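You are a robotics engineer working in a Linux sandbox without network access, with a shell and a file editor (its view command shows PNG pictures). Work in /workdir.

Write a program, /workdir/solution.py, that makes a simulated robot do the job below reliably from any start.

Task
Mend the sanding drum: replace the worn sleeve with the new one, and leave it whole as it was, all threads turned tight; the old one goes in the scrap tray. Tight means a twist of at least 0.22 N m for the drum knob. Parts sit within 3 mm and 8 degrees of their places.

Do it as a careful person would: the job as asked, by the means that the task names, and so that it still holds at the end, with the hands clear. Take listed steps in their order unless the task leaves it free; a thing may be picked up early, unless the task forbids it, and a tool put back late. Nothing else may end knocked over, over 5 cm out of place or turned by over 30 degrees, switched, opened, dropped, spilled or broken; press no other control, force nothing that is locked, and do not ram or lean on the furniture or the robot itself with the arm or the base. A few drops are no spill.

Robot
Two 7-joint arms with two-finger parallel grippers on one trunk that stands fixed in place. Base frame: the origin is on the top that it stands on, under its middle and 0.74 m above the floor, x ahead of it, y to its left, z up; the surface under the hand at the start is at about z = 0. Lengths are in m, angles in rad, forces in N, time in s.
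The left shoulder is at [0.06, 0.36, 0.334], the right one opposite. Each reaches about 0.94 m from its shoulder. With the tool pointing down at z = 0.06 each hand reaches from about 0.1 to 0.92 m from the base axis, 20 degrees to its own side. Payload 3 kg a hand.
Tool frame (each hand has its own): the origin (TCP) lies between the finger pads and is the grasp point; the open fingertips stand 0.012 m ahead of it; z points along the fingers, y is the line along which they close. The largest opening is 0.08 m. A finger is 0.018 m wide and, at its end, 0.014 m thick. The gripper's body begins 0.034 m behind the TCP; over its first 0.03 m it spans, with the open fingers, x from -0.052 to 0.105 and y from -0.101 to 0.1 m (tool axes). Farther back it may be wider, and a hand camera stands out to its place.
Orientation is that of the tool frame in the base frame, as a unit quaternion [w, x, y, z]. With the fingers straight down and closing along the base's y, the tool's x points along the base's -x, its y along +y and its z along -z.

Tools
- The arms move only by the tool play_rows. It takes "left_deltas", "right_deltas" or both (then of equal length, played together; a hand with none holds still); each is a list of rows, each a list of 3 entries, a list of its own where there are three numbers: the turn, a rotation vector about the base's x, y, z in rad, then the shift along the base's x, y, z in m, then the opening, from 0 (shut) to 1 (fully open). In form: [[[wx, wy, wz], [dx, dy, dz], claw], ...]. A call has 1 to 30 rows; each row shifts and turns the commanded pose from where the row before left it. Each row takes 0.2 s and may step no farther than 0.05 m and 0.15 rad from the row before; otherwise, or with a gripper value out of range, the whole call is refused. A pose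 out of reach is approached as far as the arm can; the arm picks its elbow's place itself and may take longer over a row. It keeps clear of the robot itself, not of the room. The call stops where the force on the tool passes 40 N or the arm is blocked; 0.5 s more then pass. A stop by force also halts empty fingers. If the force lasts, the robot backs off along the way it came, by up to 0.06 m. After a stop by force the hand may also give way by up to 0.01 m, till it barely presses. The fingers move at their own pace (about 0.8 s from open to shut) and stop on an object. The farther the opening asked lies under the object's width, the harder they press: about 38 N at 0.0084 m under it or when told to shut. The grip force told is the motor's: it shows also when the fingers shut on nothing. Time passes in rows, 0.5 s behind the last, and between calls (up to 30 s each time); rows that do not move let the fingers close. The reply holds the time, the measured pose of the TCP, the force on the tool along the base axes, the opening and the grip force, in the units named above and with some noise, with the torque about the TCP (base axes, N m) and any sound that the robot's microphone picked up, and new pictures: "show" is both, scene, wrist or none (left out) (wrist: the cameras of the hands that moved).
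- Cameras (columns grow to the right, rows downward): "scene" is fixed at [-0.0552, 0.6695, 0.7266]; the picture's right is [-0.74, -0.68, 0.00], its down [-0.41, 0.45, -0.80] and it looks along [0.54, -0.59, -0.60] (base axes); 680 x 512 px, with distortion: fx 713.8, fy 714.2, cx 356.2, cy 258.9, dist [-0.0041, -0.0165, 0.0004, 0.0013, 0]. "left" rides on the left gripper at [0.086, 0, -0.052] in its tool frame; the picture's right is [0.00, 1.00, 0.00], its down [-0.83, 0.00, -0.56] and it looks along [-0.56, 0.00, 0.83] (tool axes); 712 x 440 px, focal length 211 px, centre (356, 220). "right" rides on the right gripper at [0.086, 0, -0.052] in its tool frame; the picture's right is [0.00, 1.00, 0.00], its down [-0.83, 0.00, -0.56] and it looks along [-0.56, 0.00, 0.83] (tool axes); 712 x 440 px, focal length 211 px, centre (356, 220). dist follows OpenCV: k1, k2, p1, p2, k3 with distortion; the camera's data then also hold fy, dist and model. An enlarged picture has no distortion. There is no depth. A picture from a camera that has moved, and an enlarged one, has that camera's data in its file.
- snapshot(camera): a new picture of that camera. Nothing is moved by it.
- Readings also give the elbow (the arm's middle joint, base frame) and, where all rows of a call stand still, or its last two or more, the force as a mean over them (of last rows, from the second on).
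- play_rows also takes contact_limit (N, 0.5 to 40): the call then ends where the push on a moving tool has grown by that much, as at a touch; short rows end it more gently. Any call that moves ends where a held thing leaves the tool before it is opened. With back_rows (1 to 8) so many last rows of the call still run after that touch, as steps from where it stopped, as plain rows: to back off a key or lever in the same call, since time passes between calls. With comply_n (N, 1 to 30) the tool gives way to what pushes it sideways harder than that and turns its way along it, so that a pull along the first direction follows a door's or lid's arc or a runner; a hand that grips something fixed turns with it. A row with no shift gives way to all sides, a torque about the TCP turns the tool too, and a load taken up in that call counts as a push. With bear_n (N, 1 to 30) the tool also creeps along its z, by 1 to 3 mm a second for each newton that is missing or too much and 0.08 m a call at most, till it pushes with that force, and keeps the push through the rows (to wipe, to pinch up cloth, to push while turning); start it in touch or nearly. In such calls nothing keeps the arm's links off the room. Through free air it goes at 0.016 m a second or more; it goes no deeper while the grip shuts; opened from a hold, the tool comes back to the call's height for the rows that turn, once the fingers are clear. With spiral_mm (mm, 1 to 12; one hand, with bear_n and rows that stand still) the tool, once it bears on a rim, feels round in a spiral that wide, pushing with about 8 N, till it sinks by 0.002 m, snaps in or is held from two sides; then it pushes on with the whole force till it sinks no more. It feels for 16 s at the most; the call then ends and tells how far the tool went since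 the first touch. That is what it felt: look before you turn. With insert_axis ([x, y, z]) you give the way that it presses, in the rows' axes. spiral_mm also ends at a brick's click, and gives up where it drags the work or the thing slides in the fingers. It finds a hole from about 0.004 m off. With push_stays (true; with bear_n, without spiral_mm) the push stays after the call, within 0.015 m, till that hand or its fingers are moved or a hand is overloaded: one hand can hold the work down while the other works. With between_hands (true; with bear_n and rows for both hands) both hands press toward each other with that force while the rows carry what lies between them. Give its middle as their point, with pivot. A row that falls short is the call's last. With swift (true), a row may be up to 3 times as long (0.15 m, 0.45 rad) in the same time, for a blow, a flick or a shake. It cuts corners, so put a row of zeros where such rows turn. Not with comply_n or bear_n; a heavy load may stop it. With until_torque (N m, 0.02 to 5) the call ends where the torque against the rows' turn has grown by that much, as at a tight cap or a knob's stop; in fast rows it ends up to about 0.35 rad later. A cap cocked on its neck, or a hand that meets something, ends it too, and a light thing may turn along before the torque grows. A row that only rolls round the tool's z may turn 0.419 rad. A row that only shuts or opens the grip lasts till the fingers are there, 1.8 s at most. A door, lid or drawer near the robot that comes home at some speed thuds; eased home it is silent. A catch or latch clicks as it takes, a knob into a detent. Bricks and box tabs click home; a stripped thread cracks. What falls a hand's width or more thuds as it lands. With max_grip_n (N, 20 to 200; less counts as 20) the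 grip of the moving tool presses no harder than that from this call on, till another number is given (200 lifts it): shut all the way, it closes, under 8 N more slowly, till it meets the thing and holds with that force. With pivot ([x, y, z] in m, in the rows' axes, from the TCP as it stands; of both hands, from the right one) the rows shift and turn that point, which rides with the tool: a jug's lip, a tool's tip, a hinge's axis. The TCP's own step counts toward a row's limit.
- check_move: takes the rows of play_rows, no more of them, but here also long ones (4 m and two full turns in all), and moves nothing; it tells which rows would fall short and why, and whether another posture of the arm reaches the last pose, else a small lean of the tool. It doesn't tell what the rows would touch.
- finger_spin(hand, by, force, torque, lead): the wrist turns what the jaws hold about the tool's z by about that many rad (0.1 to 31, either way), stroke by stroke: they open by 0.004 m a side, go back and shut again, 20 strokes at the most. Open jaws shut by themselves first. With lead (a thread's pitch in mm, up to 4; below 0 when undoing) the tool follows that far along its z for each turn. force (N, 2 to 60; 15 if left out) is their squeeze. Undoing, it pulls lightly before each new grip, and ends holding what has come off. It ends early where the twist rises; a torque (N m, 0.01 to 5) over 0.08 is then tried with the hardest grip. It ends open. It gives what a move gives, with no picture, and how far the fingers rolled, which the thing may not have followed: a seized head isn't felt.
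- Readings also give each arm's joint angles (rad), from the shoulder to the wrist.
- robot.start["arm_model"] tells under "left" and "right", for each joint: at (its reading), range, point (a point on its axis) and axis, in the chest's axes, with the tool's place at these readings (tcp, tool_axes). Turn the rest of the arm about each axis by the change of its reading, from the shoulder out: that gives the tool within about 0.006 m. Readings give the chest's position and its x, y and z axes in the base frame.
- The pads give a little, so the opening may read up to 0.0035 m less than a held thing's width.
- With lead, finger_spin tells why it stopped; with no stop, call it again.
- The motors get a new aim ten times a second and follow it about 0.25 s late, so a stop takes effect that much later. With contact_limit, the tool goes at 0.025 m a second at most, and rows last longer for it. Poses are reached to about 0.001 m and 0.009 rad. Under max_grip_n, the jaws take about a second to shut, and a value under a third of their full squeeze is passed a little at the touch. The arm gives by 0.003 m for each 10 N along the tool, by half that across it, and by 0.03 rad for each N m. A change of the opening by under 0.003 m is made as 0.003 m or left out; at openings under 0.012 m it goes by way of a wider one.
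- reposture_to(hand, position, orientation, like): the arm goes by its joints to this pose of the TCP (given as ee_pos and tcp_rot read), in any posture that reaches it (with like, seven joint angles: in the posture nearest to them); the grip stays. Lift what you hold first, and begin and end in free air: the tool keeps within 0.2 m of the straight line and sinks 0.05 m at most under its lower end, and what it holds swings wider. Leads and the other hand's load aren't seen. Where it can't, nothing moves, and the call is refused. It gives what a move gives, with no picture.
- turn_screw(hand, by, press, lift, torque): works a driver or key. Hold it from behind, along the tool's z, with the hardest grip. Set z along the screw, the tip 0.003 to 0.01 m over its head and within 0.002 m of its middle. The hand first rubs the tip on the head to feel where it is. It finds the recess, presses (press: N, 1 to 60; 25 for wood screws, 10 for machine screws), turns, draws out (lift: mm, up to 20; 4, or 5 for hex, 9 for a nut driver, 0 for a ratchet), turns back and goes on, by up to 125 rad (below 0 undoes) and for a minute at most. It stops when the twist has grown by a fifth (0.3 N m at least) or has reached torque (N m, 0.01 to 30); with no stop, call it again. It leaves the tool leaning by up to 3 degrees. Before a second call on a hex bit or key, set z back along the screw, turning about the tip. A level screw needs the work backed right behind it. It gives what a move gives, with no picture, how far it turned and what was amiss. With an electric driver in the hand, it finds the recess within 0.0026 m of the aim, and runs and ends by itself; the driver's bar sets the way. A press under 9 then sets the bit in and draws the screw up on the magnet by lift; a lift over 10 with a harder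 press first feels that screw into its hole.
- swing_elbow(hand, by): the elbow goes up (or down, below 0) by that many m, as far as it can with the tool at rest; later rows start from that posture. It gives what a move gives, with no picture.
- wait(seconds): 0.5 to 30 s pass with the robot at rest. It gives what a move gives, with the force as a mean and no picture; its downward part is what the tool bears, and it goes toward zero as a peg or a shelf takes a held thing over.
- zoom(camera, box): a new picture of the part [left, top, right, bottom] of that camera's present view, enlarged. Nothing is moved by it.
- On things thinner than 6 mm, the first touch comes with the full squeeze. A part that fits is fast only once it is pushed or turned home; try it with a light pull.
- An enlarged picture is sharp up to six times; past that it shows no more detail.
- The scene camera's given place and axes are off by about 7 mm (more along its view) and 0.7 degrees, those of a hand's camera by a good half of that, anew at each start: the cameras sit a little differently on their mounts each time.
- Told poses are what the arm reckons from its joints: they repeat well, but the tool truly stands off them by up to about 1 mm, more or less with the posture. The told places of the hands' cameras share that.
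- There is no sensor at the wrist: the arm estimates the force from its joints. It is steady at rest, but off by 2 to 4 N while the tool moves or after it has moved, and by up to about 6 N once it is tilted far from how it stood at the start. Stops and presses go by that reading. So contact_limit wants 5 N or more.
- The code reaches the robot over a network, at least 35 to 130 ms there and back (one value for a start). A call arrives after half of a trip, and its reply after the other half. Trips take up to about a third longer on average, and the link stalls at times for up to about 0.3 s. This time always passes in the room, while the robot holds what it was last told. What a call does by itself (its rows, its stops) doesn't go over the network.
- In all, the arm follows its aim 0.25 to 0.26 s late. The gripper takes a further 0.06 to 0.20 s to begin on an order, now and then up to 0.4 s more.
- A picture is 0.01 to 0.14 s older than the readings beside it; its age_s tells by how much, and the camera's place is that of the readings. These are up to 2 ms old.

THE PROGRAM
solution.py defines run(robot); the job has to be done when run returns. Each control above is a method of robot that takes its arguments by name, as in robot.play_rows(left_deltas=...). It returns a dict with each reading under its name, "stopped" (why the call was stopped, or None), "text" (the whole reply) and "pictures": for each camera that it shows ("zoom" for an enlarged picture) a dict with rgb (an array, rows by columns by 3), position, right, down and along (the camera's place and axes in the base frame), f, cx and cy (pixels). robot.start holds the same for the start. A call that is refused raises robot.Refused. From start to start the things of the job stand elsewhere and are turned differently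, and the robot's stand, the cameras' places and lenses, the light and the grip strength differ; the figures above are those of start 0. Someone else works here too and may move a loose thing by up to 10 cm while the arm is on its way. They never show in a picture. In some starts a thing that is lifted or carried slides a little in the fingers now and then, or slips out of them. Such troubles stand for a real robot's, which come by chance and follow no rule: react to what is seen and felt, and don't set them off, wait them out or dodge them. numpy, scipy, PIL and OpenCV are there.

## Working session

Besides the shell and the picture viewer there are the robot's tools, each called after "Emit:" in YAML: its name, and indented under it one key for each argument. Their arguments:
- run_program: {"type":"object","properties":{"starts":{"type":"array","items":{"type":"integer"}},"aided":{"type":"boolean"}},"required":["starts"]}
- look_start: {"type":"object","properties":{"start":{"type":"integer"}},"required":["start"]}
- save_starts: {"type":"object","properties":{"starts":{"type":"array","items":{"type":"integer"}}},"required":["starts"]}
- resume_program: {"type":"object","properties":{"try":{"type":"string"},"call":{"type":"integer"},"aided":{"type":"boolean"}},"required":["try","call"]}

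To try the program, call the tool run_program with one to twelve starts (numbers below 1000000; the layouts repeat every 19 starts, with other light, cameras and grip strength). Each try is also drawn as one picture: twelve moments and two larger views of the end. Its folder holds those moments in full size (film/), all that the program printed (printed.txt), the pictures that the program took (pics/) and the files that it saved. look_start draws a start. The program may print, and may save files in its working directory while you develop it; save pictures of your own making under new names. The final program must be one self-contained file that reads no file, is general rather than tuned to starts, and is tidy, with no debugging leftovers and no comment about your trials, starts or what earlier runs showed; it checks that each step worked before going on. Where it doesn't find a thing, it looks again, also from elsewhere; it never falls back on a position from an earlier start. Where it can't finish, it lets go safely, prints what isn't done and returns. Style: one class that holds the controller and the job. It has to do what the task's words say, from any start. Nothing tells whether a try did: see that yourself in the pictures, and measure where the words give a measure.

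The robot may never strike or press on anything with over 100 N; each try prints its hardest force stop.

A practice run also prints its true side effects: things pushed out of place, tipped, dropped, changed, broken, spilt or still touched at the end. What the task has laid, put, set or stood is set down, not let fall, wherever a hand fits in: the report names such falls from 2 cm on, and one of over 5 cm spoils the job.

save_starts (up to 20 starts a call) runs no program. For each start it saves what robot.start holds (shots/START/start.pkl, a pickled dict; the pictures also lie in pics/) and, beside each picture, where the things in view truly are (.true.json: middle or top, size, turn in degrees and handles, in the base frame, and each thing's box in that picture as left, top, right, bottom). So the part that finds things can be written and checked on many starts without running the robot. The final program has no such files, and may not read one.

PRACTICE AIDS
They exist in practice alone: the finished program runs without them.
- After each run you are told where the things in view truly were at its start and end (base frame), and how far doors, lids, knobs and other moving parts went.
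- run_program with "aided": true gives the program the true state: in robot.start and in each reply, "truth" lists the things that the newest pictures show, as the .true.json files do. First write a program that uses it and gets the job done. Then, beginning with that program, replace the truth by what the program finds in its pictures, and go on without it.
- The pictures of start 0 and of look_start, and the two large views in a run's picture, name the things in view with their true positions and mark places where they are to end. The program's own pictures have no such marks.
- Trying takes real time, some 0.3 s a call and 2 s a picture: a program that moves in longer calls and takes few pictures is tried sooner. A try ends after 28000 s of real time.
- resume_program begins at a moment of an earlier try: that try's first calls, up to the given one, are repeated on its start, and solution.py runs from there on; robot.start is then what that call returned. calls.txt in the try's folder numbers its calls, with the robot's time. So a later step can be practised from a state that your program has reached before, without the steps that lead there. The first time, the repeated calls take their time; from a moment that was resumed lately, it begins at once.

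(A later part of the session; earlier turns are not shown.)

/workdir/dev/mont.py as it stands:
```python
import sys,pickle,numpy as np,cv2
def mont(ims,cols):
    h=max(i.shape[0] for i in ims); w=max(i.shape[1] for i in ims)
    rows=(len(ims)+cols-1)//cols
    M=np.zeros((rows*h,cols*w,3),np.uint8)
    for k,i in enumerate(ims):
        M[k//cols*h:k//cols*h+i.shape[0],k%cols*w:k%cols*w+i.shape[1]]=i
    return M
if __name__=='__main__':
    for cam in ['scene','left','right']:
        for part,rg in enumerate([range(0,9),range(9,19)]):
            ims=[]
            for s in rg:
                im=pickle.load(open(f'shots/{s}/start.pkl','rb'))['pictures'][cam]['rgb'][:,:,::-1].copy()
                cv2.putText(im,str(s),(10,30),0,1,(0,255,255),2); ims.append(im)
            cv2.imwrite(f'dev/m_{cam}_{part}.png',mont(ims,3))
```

Emit:
run_program:
  starts: [3,1]
  aided: true

```text
start 3: the program ran to its end; ended at 12 s after 10 calls; force stops 0; side effects: none; picture: runs/011_start3/film.png
truly, at the start (base frame, m): sanding drum middle [0.33, 0.022, 0.075], turned -111.0 degrees; new sleeve middle [0.293, 0.261, 0.047], turned -169.0 degrees; clamp disc middle [0.33, 0.022, 0.132], turned -111.0 degrees; drum knob middle [0.33, 0.022, 0.154], turned -111.0 degrees; worn sleeve middle [0.33, 0.022, 0.09], turned -111.0 degrees; scrap tray top [0.343, -0.244, 0.004], turned 88.0 degrees; scrap tray middle [0.343, -0.244, 0.018], turned -92.0 degrees; leaflet middle [0.563, 0.036, 0.133], turned -84.0 degrees
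truly, at the end (base frame, m): sanding drum middle [0.33, 0.022, 0.075], turned -111.0 degrees; new sleeve middle [0.293, 0.261, 0.047], turned -169.0 degrees; worn sleeve middle [0.33, 0.022, 0.09], turned -111.0 degrees; scrap tray top [0.343, -0.244, 0.004], turned 88.0 degrees; scrap tray middle [0.343, -0.244, 0.018], turned -92.0 degrees; leaflet middle [0.563, 0.036, 0.133], turned -84.0 degrees
8.7 ['right hand out of reach, approached as far as the arm can: row 11 (row 11: joint 5 at its end (1 is at the shoulder); short by 0.005 m and 0.105 rad)']
9.6 ['right hand out of reach, approached as far as the arm can: row 1 (row 1: joint 5 at its end (1 is at the shoulder); short by 0.014 m and 0.122 rad)']
10.5 ['right hand out of reach, approached as far as the arm can: row 1 (row 1: joint 5 at its end (1 is at the shoulder); short by 0.009 m and 0.105 rad)']
11.4 ['right hand out of reach, approached as far as the arm can: row 1 (row 1: joint 5 at its end (1 is at the shoulder); short by 0.01 m and 0.122 rad)']

start 1: the program ran to its end; ended at 12 s after 10 calls; force stops 0; side effects: none; picture: runs/011_start1/film.png
truly, at the start (base frame, m): sanding drum middle [0.311, -0.015, 0.075], turned -76.0 degrees; new sleeve middle [0.333, 0.236, 0.047], turned 69.0 degrees; clamp disc middle [0.311, -0.015, 0.132], turned -76.0 degrees; drum knob middle [0.311, -0.015, 0.154], turned -76.0 degrees; worn sleeve middle [0.311, -0.015, 0.09], turned -76.0 degrees; scrap tray top [0.299, -0.303, 0.004], turned 73.0 degrees; leaflet middle [0.541, 0.077, 0.133], turned -99.0 degrees; scrap tray middle [0.299, -0.303, 0.018], turned -107.0 degrees
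truly, at the end (base frame, m): sanding drum middle [0.311, -0.015, 0.075], turned -76.0 degrees; new sleeve middle [0.333, 0.236, 0.047], turned 69.0 degrees; clamp disc middle [0.311, -0.015, 0.132], turned -76.0 degrees; drum knob middle [0.311, -0.015, 0.154], turned -76.0 degrees; worn sleeve middle [0.311, -0.015, 0.09], turned -76.0 degrees; scrap tray top [0.299, -0.303, 0.004], turned 73.0 degrees; scrap tray middle [0.299, -0.303, 0.018], turned -107.0 degrees; leaflet middle [0.541, 0.077, 0.133], turned -99.0 degrees
8.8 ['right hand out of reach, approached as far as the arm can: row 11 (row 11: joint 5 at its end (1 is at the shoulder); short by 0.005 m and 0.105 rad)']
9.7 ['right hand out of reach, approached as far as the arm can: row 1 (row 1: joint 5 at its end (1 is at the shoulder); short by 0.014 m and 0.122 rad)']
10.6 ['right hand out of reach, approached as far as the arm can: row 1 (row 1: joint 5 at its end (1 is at the shoulder); short by 0.01 m and 0.122 rad)']
11.5 ['right hand out of reach, approached as far as the arm can: row 1 (row 1: joint 5 at its end (1 is at the shoulder); short by 0.01 m and 0.122 rad)']
```

```bash
cd /workdir; cut -c1-300 runs/011_start3/log.txt; python3 -c "
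import cv2,sys,glob
sys.path.insert(0,'dev')
from mont import mont
cv2.imwrite('dev/t.png',cv2.resize(mont([cv2.imread(f) for f in sorted(glob.glob('runs/011_start3/u?.png'))+sorted(glob.glob('runs/011_start1/u?.png'))],4),None,fx=0.7,fy=0.7,interpolation=cv2.INTER_AREA))"
```

```text
1.6 play_rows right [0.3303, -0.2004, 0.2802] w0.08 F[1.8, 1.4, 1.1] q[0.541, -0.7, -0.009, 2.852, -0.005, 0.99, 0.536] []
3.8 play_rows right [0.3999, -0.4204, 0.2203] w0.08 F[1.0, 1.4, 0.4] q[0.213, -0.487, -0.435, 2.841, -0.283, 0.77, 0.028] []
8.7 play_rows right [0.4455, -0.4478, 0.2019] w0.08 F[0.2, 1.1, 2.7] q[-1.234, -1.173, 1.63, 2.967, 2.857, 0.735, -1.672] ['right hand out of reach, approached as far as the arm can: row 11 (row 11: joint 5 at its end (1 is at the shoulder); short by 0.005 m and 0.105 rad)']
9.6 play_rows right [0.4456, -0.4476, 0.2019] w0.08 F[0.1, 1.6, 2.9] q[-1.234, -1.171, 1.628, 2.967, 2.854, 0.735, -1.672] ['right hand out of reach, approached as far as the arm can: row 1 (row 1: joint 5 at its end (1 is at the shoulder); short by 0.014 m and 0.122 rad)']
10.5 play_rows right [0.4454, -0.4475, 0.2026] w0.08 F[-0.1, 0.6, 1.5] q[-1.225, -1.222, 1.66, 2.971, 2.859, 0.744, -1.607] ['right hand out of reach, approached as far as the arm can: row 1 (row 1: joint 5 at its end (1 is at the shoulder); short by 0.009 m and 0.105 rad)']
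11.4 play_rows right [0.4455, -0.4475, 0.2027] w0.08 F[-0.2, 0.7, 1.5] q[-1.225, -1.222, 1.66, 2.971, 2.859, 0.744, -1.607] ['right hand out of reach, approached as far as the arm can: row 1 (row 1: joint 5 at its end (1 is at the shoulder); short by 0.01 m and 0.122 rad)']
```

View /workdir/dev/t.png

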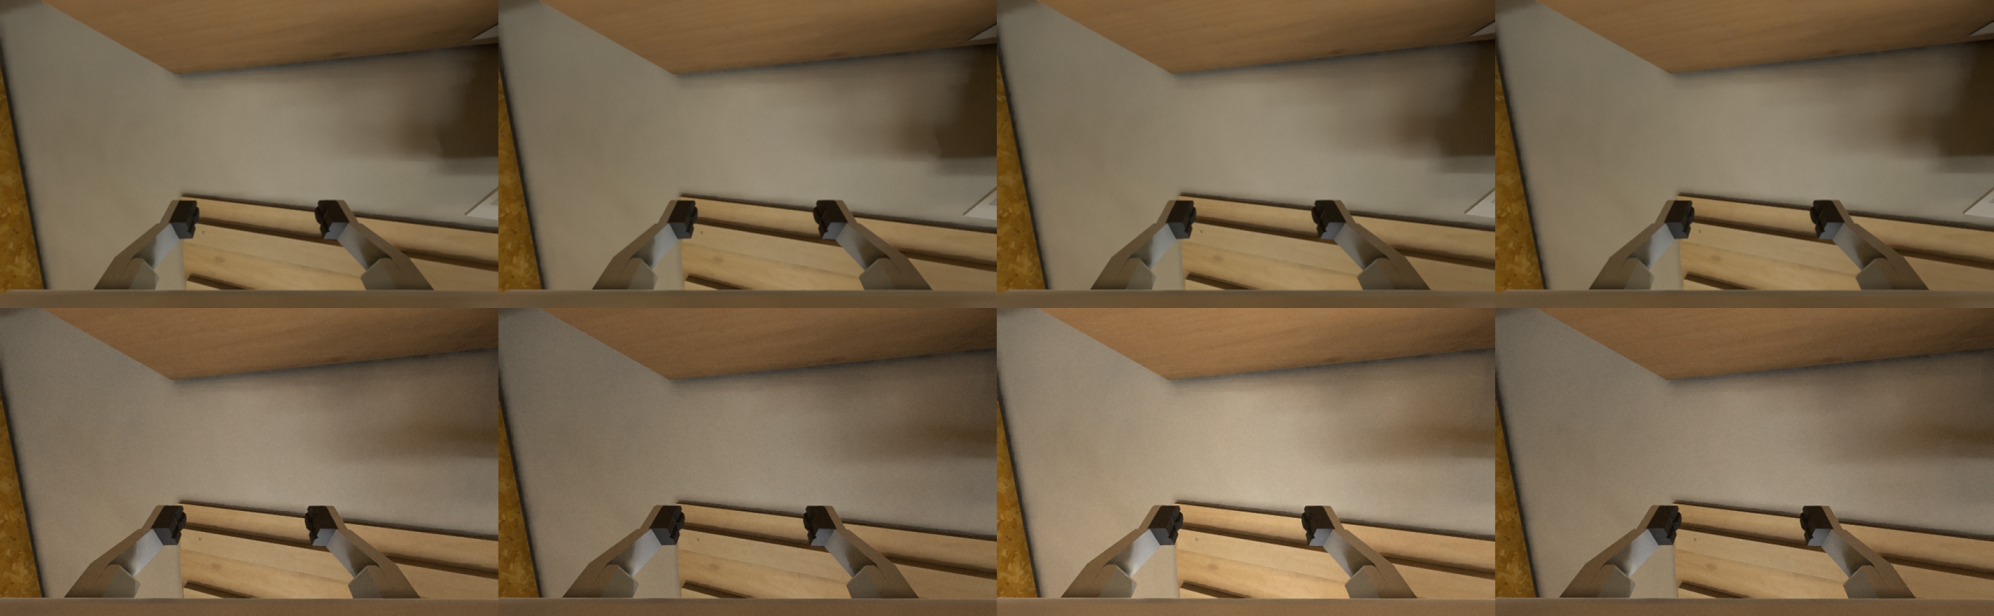

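```bash
cd /workdir && ls -la . dev runs && cat dev/pilot.py && cat dev/e7.py && cat dev/show.py dev/mont.py
```

```text
.:
total 40
drwxr-xr-x  7 agent agent  4096 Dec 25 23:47 .
drwxr-xr-x 22 root  root   4096 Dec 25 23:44 ..
drwxr-xr-x  2 agent agent  4096 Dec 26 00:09 dev
drwxr-xr-x  2 agent agent  4096 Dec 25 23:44 pics
drwxr-xr-x 14 agent agent  4096 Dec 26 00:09 runs
drwxr-xr-x 21 agent agent  4096 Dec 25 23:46 shots
-rw-r--r--  1 agent agent 12047 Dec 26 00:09 solution.py
drwxr-xr-x  3 agent agent  4096 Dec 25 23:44 start0

dev:
total 24920
drwxr-xr-x 2 agent agent    4096 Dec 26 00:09 .
drwxr-xr-x 7 agent agent    4096 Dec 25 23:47 ..
-rw-r--r-- 1 agent agent    3269 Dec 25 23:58 base.py
-rw-r--r-- 1 agent agent     584 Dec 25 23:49 e1.py
-rw-r--r-- 1 agent agent     441 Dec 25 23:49 e2.py
-rw-r--r-- 1 agent agent    1368 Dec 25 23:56 e3.py
-rw-r--r-- 1 agent agent    1145 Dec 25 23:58 e4.py
-rw-r--r-- 1 agent agent    1868 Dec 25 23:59 e5.py
-rw-r--r-- 1 agent agent     820 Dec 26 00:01 e6.py
-rw-r--r-- 1 agent agent     590 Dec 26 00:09 e7.py
-rw-r--r-- 1 agent agent 3416924 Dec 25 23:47 m_left_0.png
-rw-r--r-- 1 agent agent 3958477 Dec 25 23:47 m_left_1.png
-rw-r--r-- 1 agent agent 3285107 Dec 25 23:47 m_right_0.png
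-rw-r--r-- 1 agent agent 4032745 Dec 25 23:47 m_right_1.png
-rw-r--r-- 1 agent agent 4441370 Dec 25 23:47 m_scene_0.png
-rw-r--r-- 1 agent agent 4940242 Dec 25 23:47 m_scene_1.png
-rw-r--r-- 1 agent agent     735 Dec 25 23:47 mont.py
-rw-r--r-- 1 agent agent     965 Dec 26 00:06 ortho.py
-rw-r--r-- 1 agent agent   11457 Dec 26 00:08 pilot.py
-rw-r--r-- 1 agent agent     613 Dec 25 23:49 show.py
-rw-r--r-- 1 agent agent 1357570 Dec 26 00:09 t.png

runs:
total 56
drwxr-xr-x 14 agent agent 4096 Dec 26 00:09 .
drwxr-xr-x  7 agent agent 4096 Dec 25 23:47 ..
drwxr-xr-x  4 agent agent 4096 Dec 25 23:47 002_start0
drwxr-xr-x  4 agent agent 4096 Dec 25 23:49 003_start0
drwxr-xr-x  4 agent agent 4096 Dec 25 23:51 004_start0
drwxr-xr-x  4 agent agent 4096 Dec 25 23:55 005_start0
drwxr-xr-x  4 agent agent 4096 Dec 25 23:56 006_start0
drwxr-xr-x  4 agent agent 4096 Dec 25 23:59 007_start0
drwxr-xr-x  4 agent agent 4096 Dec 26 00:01 008_start0
drwxr-xr-x  4 agent agent 4096 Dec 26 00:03 009_start0
drwxr-xr-x  4 agent agent 4096 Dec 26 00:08 010_start1
drwxr-xr-x  4 agent agent 4096 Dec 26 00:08 010_start3
drwxr-xr-x  4 agent agent 4096 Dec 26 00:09 011_start1
drwxr-xr-x  4 agent agent 4096 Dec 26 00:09 011_start3
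import numpy as np, cv2, pickle, json
from scipy.spatial.transform import Rotation
X,Y,Z=np.eye(3); DOWN=np.diag([-1.,1,-1]); SIDE={'left':1,'right':-1}
def turn(v): return cv2.Rodrigues(np.asarray(v,float))[0]
def rotvec(R): return Rotation.from_matrix(R).as_rotvec()
def down(yaw): return turn(Z*yaw)@DOWN
def wrap(a,period=2*np.pi): return (a+period/2)%period-period/2
class P:
    def __init__(s,robot):
        s.robot=robot; s.now=robot.start; s.arms=robot.start['arm_model']; s.truth={}; s.n=0; s.note(robot.start)
        s.aim={h:s.pose(h) for h in SIDE}; s.claw={h:1.0 for h in SIDE}; s.log=open('log.txt','w')
    def note(s,r):
        for t in r.get('truth',[]):
            if 'centre' in t: s.truth[t['name']]=t
    def call(s,name,**a):
        r=getattr(s.robot,name)(**a); s.note(r)
        if 'left_ee_pos' in r:
            s.now=r
            extra=[l for l in r['text'].split('\n') if not l.startswith(('left_','right_','chest','t:','truth')) and 'joints allow' not in l]
            h=a.get('hand') or ('left' if 'left_deltas' in a else 'right')
            s.log.write(f"{r['t']} {name} {h} {r[h+'_ee_pos']} w{r[h+'_grip_width']} F{r[h+'_force']} q{r[h+'_joint angles']} {extra}\n"); s.log.flush()
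            if any('reach' in e or 'left the' in e or 'heard' in e or 'sound' in e for e in extra): print(r['t'],extra)
        return r
    def pose(s,h): return np.array(s.now[h+'_ee_pos']),Rotation.from_quat(np.roll(s.now[h+'_tcp_rot'],-1)).as_matrix()
    def q(s,h): return np.array(s.now[h+'_joint angles'])
    def sh(s,h): return np.array(s.arms[h]['point'][0])+s.now['chest position']
    def az(s,h,p): d=np.array(p)[:2]-s.sh(h)[:2]; return np.arctan2(d[1],d[0])
    def chain(s,h,q):
        m=s.arms[h]; R=np.eye(3); t=np.array(s.now['chest position'],float); pts=[]; axs=[]
        for p,a,d in zip(np.array(m['point']),np.array(m['axis']),q-m['at']):
            pts.append(R@p+t); axs.append(R@a); T=turn(a/np.linalg.norm(a)*d); t=t+R@(p-T@p); R=R@T
        return np.array(pts),np.array(axs),R@m['tcp']+t,R@np.array(m['tool_axes']).T
    def ik(s,h,p,R,q,free=np.ones(7)):
        q=np.array(q,float); lo,hi=np.array(s.arms[h]['range']).T
        for i in range(40):
            pts,axs,p1,R1=s.chain(h,q); e=np.r_[p-p1,0.3*rotvec(R@R1.T)]
            if np.linalg.norm(e)<5e-4: return q
            J=np.r_[np.cross(axs,p1-pts).T,0.3*axs.T]*free
            d=J.T@np.linalg.solve(J@J.T+1e-4*np.eye(6),e); q=np.clip(q+d*min(1,0.4/np.abs(d).max()),lo+0.03,hi-0.03)
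    def play(s,h,poses,**kw):
        rows=[]; p0,R0=s.aim[h]
        for p,R in poses:
            rows.append([rotvec(R@R0.T).tolist(),(p-p0).tolist(),s.claw[h]]); p0,R0=p,R
        for i in range(0,len(rows),30):
            r=s.call('play_rows',**{h+'_deltas':rows[i:i+30]},**kw)
            if r['stopped'] or 'out of reach' in r['text']: s.aim[h]=s.pose(h); return False
        s.aim[h]=(p0,R0); return True
    def move(s,h,p,R=None,step=0.03,**kw):
        p0,R0=s.aim[h]; p=np.array(p,float); R=R0 if R is None else R; w=rotvec(R@R0.T)
        n=max(1,int(np.ceil(max(np.linalg.norm(p-p0)/step,np.linalg.norm(w)/0.12))))
        return s.play(h,[(p0+(p-p0)*k/n,turn(w*k/n)@R0) for k in range(1,n+1)],**kw)
    def settle(s,h,p,R):
        out=[]
        for i in range(4):
            p1,R1=s.pose(h); e=p-p1; w=rotvec(R@R1.T); out.append((round(np.linalg.norm(e)*1000,2),round(np.linalg.norm(w)*1000,1)))
            if np.linalg.norm(e)<0.00025 and np.linalg.norm(w)<0.004: break
            s.move(h,s.aim[h][0]+e,turn(w)@s.aim[h][1])
        s.log.write(f'settle {out}\n')
    def yaw(s,h):
        p,R=s.aim[h]; y=np.arctan2(-R[0,1],R[1,1]); g=s.az(h,p)+SIDE[h]*s.q(h)[6]
        return g+wrap(y-g)
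    def best(s,h,p,yaw=0,period=1e-3):
        g=s.az(h,p)-SIDE[h]*0.3; return g+wrap(yaw-g,period)
    def travel(s,h,p,yaw,z=0.3,fix=True):
        p=np.array(p,float); p0=s.aim[h][0]
        if p0[2]<z-0.001: s.move(h,[p0[0],p0[1],z])
        p0=s.aim[h][0]; p1=np.array([p[0],p[1],max(z,p[2])]); y0=s.yaw(h); c=s.sh(h)[:2]
        n=int(np.ceil(max(np.linalg.norm(p1-p0)/0.03,abs(yaw-y0)/0.12,1))); rmin=min(0.33,np.linalg.norm(p0[:2]-c),np.linalg.norm(p1[:2]-c)); poses=[]
        for k in range(1,n+1):
            a=p0+(p1-p0)*k/n; d=a[:2]-c; a[:2]=c+d*max(1,rmin/np.linalg.norm(d)); poses.append((a,down(y0+(yaw-y0)*k/n)))
        s.play(h,poses)
        if fix:
            az=s.az(h,p1); q=s.ik(h,p1,down(yaw),[-SIDE[h]*az,-0.3,0,2.4,0,1,SIDE[h]*(yaw-az)],np.array([1,1,0,1,1,1,1]))
            if q is not None and np.abs(q-s.q(h)).max()>0.6:
                s.call('reposture_to',hand=h,position=p1.tolist(),orientation=np.roll(Rotation.from_matrix(down(yaw)).as_quat(),1).tolist(),like=q.tolist()); s.aim[h]=s.pose(h); s.log.write(f'like {q.round(3)}\n')
        if np.linalg.norm(p-p1)>1e-4: s.move(h,p,down(yaw))
    def rest(s,h): p=[0.2,SIDE[h]*0.66,0.42]; s.travel(h,p,s.best(h,p),0.4)
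    def grip(s,h,w,**kw):
        s.claw[h]=w/0.08; s.play(h,[s.aim[h]]*2,**kw); return s.now[h+'_grip_width']
    def look(s,h,tag,Pt=None,half=0.04):
        if Pt is None: r=s.call('snapshot',camera=h); pic=r['pictures'][h]
        else:
            p,R=s.pose(h); c=dict(position=p+R@[0.086,0,-0.052],right=R@[0,1,0],down=R@[-0.8265,0,-0.563],along=R@[-0.563,0,0.8265],f=211.1,cx=356,cy=220)
            d=np.array(Pt)-c['position']; z=d@c['along']; u=c['cx']+c['f']*d@c['right']/z; v=c['cy']+c['f']*d@c['down']/z; k=max(36,c['f']*half/z)
            r=s.call('zoom',camera=h,box=[int(max(0,u-k)),int(max(0,v-k)),int(min(712,u+k)),int(min(440,v+k))]); pic=r['pictures']['zoom']
        s.n+=1; d=dict(pic,hand=h,tcp=s.pose(h),truth=r.get('truth'),tag=tag,width=s.now[h+'_grip_width']); d['rgb']=cv2.imencode('.png',pic['rgb'][:,:,::-1])[1]
        pickle.dump(d,open(f'v{s.n:03d}_{tag}.pkl','wb'))
    def c(s,name): return np.array(s.truth[name]['centre'])
    def rel(s,h,name,tag):
        p,R=s.pose(h); t=s.truth[name]; print(f"  {s.now['t']} {tag} {name} rel",(R.T@(s.c(name)-p)*1000).round(1),'tilt',t['tilt'],'w',s.now[h+'_grip_width'],'at',t['centre'])
    def top(s,h,name,yaw,tag,zt):
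        c=s.c(name); R=down(yaw); p=np.array([c[0],c[1],max(zt+0.09,0.12)])-R@[0.086,0,0]; s.travel(h,p,yaw,0.26); s.look(h,tag,[c[0],c[1],zt])
    def pick(s,h,name,dz,period=1e-3,force=200):
        for i in range(3):
            s.look(h,'wide'); c=s.c(name); yaw=s.best(h,c,np.radians(s.truth[name]['yaw']),period)
            if s.truth[name]['tilt']>10: raise RuntimeError(name+' lies')
            zt=s.truth[name]['foot_top_z'][1]; s.grip(h,0.07)
            s.top(h,name,yaw,'top_'+name[-5:].strip()+name[0],zt)
            if np.linalg.norm(c-s.c(name))>0.004: print(s.now['t'],name,'moved (top)',c,s.c(name)); continue
            p=np.array([c[0],c[1],zt+dz]); R=down(yaw)
            s.move(h,p+Z*0.07,R); s.look(h,'hover_'+name[-5:].strip()+name[0],c,0.055)
            if np.linalg.norm(c-s.c(name))>0.004: print(s.now['t'],name,'moved (hover)',c,s.c(name)); continue
            s.move(h,p,R,step=0.01); s.settle(h,p,R); s.look(h,'at_'+name[-5:].strip()+name[0],c,0.045)
            if np.linalg.norm(c-s.c(name))>0.004: print(s.now['t'],name,'moved (at)',c,s.c(name)); continue
            s.grip(h,0,max_grip_n=force); s.look(h,'shut_'+name[-5:].strip()+name[0],c,0.045); s.rel(h,name,'shut'); return
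        raise RuntimeError('no pick')
    def held(s,h,name,tag):
        p,R=s.pose(h); s.look(h,'held_'+name[-5:].strip()+name[0],p+R@[0,0,0.015],0.045); s.rel(h,name,tag)
        if s.now[h+'_grip_width']<0.03: s.call('wait',seconds=2); s.travel(h,[0.3,0,0.4],0); s.look(h,'lost'); print(s.truth[name]); raise RuntimeError(name+' lost')
    def put(s,h,name,xy,zfoot,ztravel,drum=False):
        s.move(h,[*s.aim[h][0][:2],ztravel],step=0.015); s.held(h,name,'lifted')
        yaw=s.best(h,xy); R=down(yaw); t=s.truth[name]; off=s.pose(h)[0][2]-t['foot_top_z'][0]
        if drum:
            s.travel(h,np.array([xy[0],xy[1],ztravel])-R@[0.086,0,0],yaw,ztravel,False); s.look(h,'drumtop_'+name[0],[*xy,0.14]); xy=s.c('sanding drum')[:2]
        s.travel(h,[xy[0],xy[1],ztravel],yaw,ztravel,False)
        p=np.array([xy[0],xy[1],(0.158 if drum else zfoot+0.012)+off]); s.move(h,p); s.held(h,name,'over')
        d=s.c(name)-s.pose(h)[0]
        if np.linalg.norm(d[:2])>0.0015: p[:2]-=d[:2]; s.move(h,p)
        s.settle(h,p,R)
        s.move(h,[p[0],p[1],zfoot+off-0.004],step=0.003,contact_limit=9 if drum else 6); s.held(h,name,'down')
    def let(s,h,name):
        s.grip(h,0.066); s.move(h,s.aim[h][0]+Z*0.07); s.look(h,'left_'+name[-5:].strip()+name[0],s.c(name),0.055); print('  left',s.truth[name])
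    def job(s):
        for h in SIDE: s.play(h,[(s.aim[h][0]+Z*0.02,s.aim[h][1])])
        k=s.c('drum knob') if 'drum knob' in s.truth else None
        s.rest('right')
        for h in SIDE:
            if h=='right': s.rest('left')
            s.travel(h,[0.27,SIDE[h]*0.1,0.42],0,0.4); s.look(h,'survey'); k=s.c('drum knob'); k[2]=0.173
            y0=s.best(h,k)
            for dy,off in [(-1.3,(0.086,0,0.12)),(-1.3,(0,0,0.04)),(0,(0.05,0.07,0.08)),(0,(0.086,0,0.06)),(1.3,(0.05,-0.07,0.08)),(1.3,(0,0,0.04))]:
                R=down(y0+dy); s.travel(h,k-R@off,y0+dy,0.2,False); s.look(h,'cal',k,0.035)
        h='right'; s.pick(h,'drum knob',-0.007,np.pi/3)
        for i in range(6):
            r=s.call('finger_spin',hand=h,by=-31.,force=40 if i==0 else 20,lead=-1.25)
            if r['stopped']: break
        print(r['stopped']); s.aim[h]=s.pose(h); s.claw[h]=0; s.move(h,s.aim[h][0]+Z*0.025,step=0.005); s.held(h,'drum knob','off'); d=s.c('drum knob')
        s.travel(h,s.aim[h][0],s.best(h,d),0.2,False)
        free=[]
        for x in np.arange(0.16,0.46,0.02):
            for y in np.arange(-0.15,0.5,0.02):
                p=np.array([x,y]); cl=min([np.linalg.norm(p-s.c(n)[:2])-r for n,r in [('sanding drum',0.11),('scrap tray',0.11),('new sleeve',0.11),('spares board',0.09)]]+[np.linalg.norm(p-s.sh(h)[:2])-0.33,np.linalg.norm(p-s.sh('left')[:2])-0.2,np.linalg.norm(p)-0.17,s.c('leaflet')[0]-0.15-x])
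                free.append((cl,x,y))
        free.sort(reverse=True); a=np.array(free[0][1:]); b=next(np.array(f[1:]) for f in free if np.linalg.norm(np.array(f[1:])-a)>0.09); print('park',a,b,free[0])
        s.put(h,'drum knob',a,0,0.21); s.let(h,'drum knob')
        s.pick(h,'clamp disc',0.0045); s.put(h,'clamp disc',b,0,0.19); s.let(h,'clamp disc')
        t=s.c('scrap tray')
        if np.linalg.norm(t[:2]-s.sh(h)[:2])<0.34: s.rest(h); h='left'
        s.pick(h,'worn sleeve',-0.006,force=20); s.put(h,'worn sleeve',t[:2],0.004,0.235); s.let(h,'worn sleeve')
        if h=='left': s.rest(h); h='right'
        s.travel(h,[0.3,0.1,0.4],0.5); s.pick(h,'new sleeve',-0.006,force=20); s.put(h,'new sleeve',s.c('sanding drum')[:2],0.052,0.235,True); s.let(h,'new sleeve')
        s.travel(h,[0.25,0.0,0.35],0.5); s.pick(h,'clamp disc',0.0055); s.put(h,'clamp disc',s.c('sanding drum')[:2],0.128,0.2,True); s.let(h,'clamp disc')
        s.travel(h,[0.25,0.0,0.35],0.5); s.pick(h,'drum knob',-0.007,np.pi/3); s.put(h,'drum knob',s.c('sanding drum')[:2],0.14,0.22,True)
        for i in range(6):
            r=s.call('finger_spin',hand=h,by=31.,force=15,lead=1.25,torque=0.35)
            if r['stopped']: break
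        print(r['stopped']); s.aim[h]=s.pose(h); s.let(h,'drum knob')
def run(robot):
    s=P(robot)
    try: s.job()
    except RuntimeError as e: print('FAIL',e)
def run(robot):
    s=P(robot)
    def sv(h,n):
        r=s.call('snapshot',camera=h); cv2.imwrite(n+'.png',r['pictures'][h]['rgb'][:,:,::-1]); pickle.dump(r['pictures'][h],open(n+'.pkl','wb'))
    h='right'
    s.move(h,[0.33,-0.2,0.28]); s.move(h,[0.4,-0.42,0.22])
    s.move(h,[0.45,-0.45,0.2],turn(Z*-0.25)@turn(Y*-1.2)@DOWN); sv(h,'u0')
    s.move(h,[0.45,-0.45,0.3],turn(Z*-0.25)@turn(Y*-1.9)@DOWN); sv(h,'u1')
    s.move(h,[0.45,-0.4,0.3],turn(Z*-0.25)@turn(X*1.0)@turn(Y*-1.9)@DOWN); sv(h,'u2')
    s.move(h,[0.45,-0.4,0.3],turn(Z*-0.25)@turn(X*-1.0)@turn(Y*-1.9)@DOWN); sv(h,'u3')
import sys,cv2,glob,os
sys.path.insert(0,'/workdir/dev')
from mont import mont
d=sorted(glob.glob('/workdir/runs/*'),key=os.path.getmtime)[-1] if sys.argv[1]=='last' else glob.glob('/workdir/runs/'+sys.argv[1]+'*')[0]
cols=int(sys.argv[2]); fs=[]
for n in sys.argv[3:]: fs+=sorted(glob.glob(d+'/'+n+'.png'))
ims=[]
for f in fs:
    im=cv2.imread(f); cv2.putText(im,os.path.basename(f)[:-4],(5,20),0,0.6,(0,255,255),2); ims.append(im)
M=mont(ims,cols)
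s=float(os.environ.get('S',1))
if s!=1: M=cv2.resize(M,None,fx=s,fy=s,interpolation=cv2.INTER_AREA)
cv2.imwrite('/workdir/dev/t.png',M); print(d,len(fs),M.shape)
import sys,pickle,numpy as np,cv2
def mont(ims,cols):
    h=max(i.shape[0] for i in ims); w=max(i.shape[1] for i in ims)
    rows=(len(ims)+cols-1)//cols
    M=np.zeros((rows*h,cols*w,3),np.uint8)
    for k,i in enumerate(ims):
        M[k//cols*h:k//cols*h+i.shape[0],k%cols*w:k%cols*w+i.shape[1]]=i
    return M
if __name__=='__main__':
    for cam in ['scene','left','right']:
        for part,rg in enumerate([range(0,9),range(9,19)]):
            ims=[]
            for s in rg:
                im=pickle.load(open(f'shots/{s}/start.pkl','rb'))['pictures'][cam]['rgb'][:,:,::-1].copy()
                cv2.putText(im,str(s),(10,30),0,1,(0,255,255),2); ims.append(im)
            cv2.imwrite(f'dev/m_{cam}_{part}.png',mont(ims,3))
```

```bash
cd /workdir && for d in runs/009* runs/010* runs/011*; do echo == $d; ls $d; cat $d/calls.txt | head -40; done
```

```text
== runs/009_start0
calls.txt
film
film.png
h0.pkl
h0.png
log.txt
pics
printed.txt
solution.py
1 1.6 s play_rows
2 3.6 s play_rows
3 3.8 s snapshot
4 4.0 s zoom
5 5.0 s play_rows
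6 5.1 s snapshot
7 7.3 s play_rows
8 7.4 s snapshot
9 32.0 s finger_spin
10 32.1 s snapshot
11 98.9 s finger_spin
12 161.3 s finger_spin
13 193.6 s finger_spin
14 193.8 s snapshot
15 194.7 s play_rows
16 194.8 s snapshot
17 197.8 s play_rows
18 199.6 s play_rows
19 201.6 s play_rows
20 203.8 s play_rows
21 203.9 s snapshot
22 205.6 s play_rows
23 207.7 s play_rows
24 207.8 s snapshot
25 209.6 s play_rows
26 210.6 s play_rows
27 211.4 s play_rows
28 213.6 s play_rows
29 213.8 s snapshot
30 213.9 s snapshot
31 214.1 s zoom
32 215.6 s play_rows
33 217.0 s play_rows
34 218.4 s play_rows
35 219.4 s play_rows
36 219.5 s snapshot
37 219.7 s zoom
38 222.4 s play_rows
39 223.9 s play_rows
40 226.3 s play_rows
== runs/010_start1
calls.txt
film
film.png
log.txt
pics
printed.txt
solution.py
v001_survey.pkl
v002_cal.pkl
v003_cal.pkl
v004_cal.pkl
v005_cal.pkl
v006_cal.pkl
v007_cal.pkl
1 0.8 s play_rows
2 1.6 s play_rows
3 5.9 s play_rows
4 8.2 s reposture_to
5 9.2 s play_rows
6 9.3 s snapshot
7 14.3 s play_rows
8 14.4 s zoom
9 15.9 s play_rows
10 16.0 s zoom
11 18.8 s play_rows
12 18.9 s zoom
13 20.1 s play_rows
14 20.2 s zoom
15 23.0 s play_rows
16 23.1 s zoom
17 24.5 s play_rows
18 24.6 s zoom
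19 26.6 s play_rows
== runs/010_start3
calls.txt
film
film.png
log.txt
pics
printed.txt
solution.py
v001_survey.pkl
1 0.8 s play_rows
2 1.6 s play_rows
3 3.5 s play_rows
4 4.5 s reposture_to
5 5.3 s play_rows
6 6.2 s play_rows
7 7.2 s reposture_to
8 7.2 s snapshot
9 8.2 s play_rows
== runs/011_start1
calls.txt
film
film.png
log.txt
pics
printed.txt
solution.py
u0.pkl
u0.png
u1.pkl
u1.png
u2.pkl
u2.png
u3.pkl
u3.png
1 1.8 s play_rows
2 4.0 s play_rows
3 8.8 s play_rows
4 8.9 s snapshot
5 9.7 s play_rows
6 9.8 s snapshot
7 10.6 s play_rows
8 10.7 s snapshot
9 11.5 s play_rows
10 11.6 s snapshot
== runs/011_start3
calls.txt
film
film.png
log.txt
pics
printed.txt
solution.py
u0.pkl
u0.png
u1.pkl
u1.png
u2.pkl
u2.png
u3.pkl
u3.png
1 1.6 s play_rows
2 3.8 s play_rows
3 8.7 s play_rows
4 8.7 s snapshot
5 9.6 s play_rows
6 9.7 s snapshot
7 10.5 s play_rows
8 10.6 s snapshot
9 11.4 s play_rows
10 11.5 s snapshot
```

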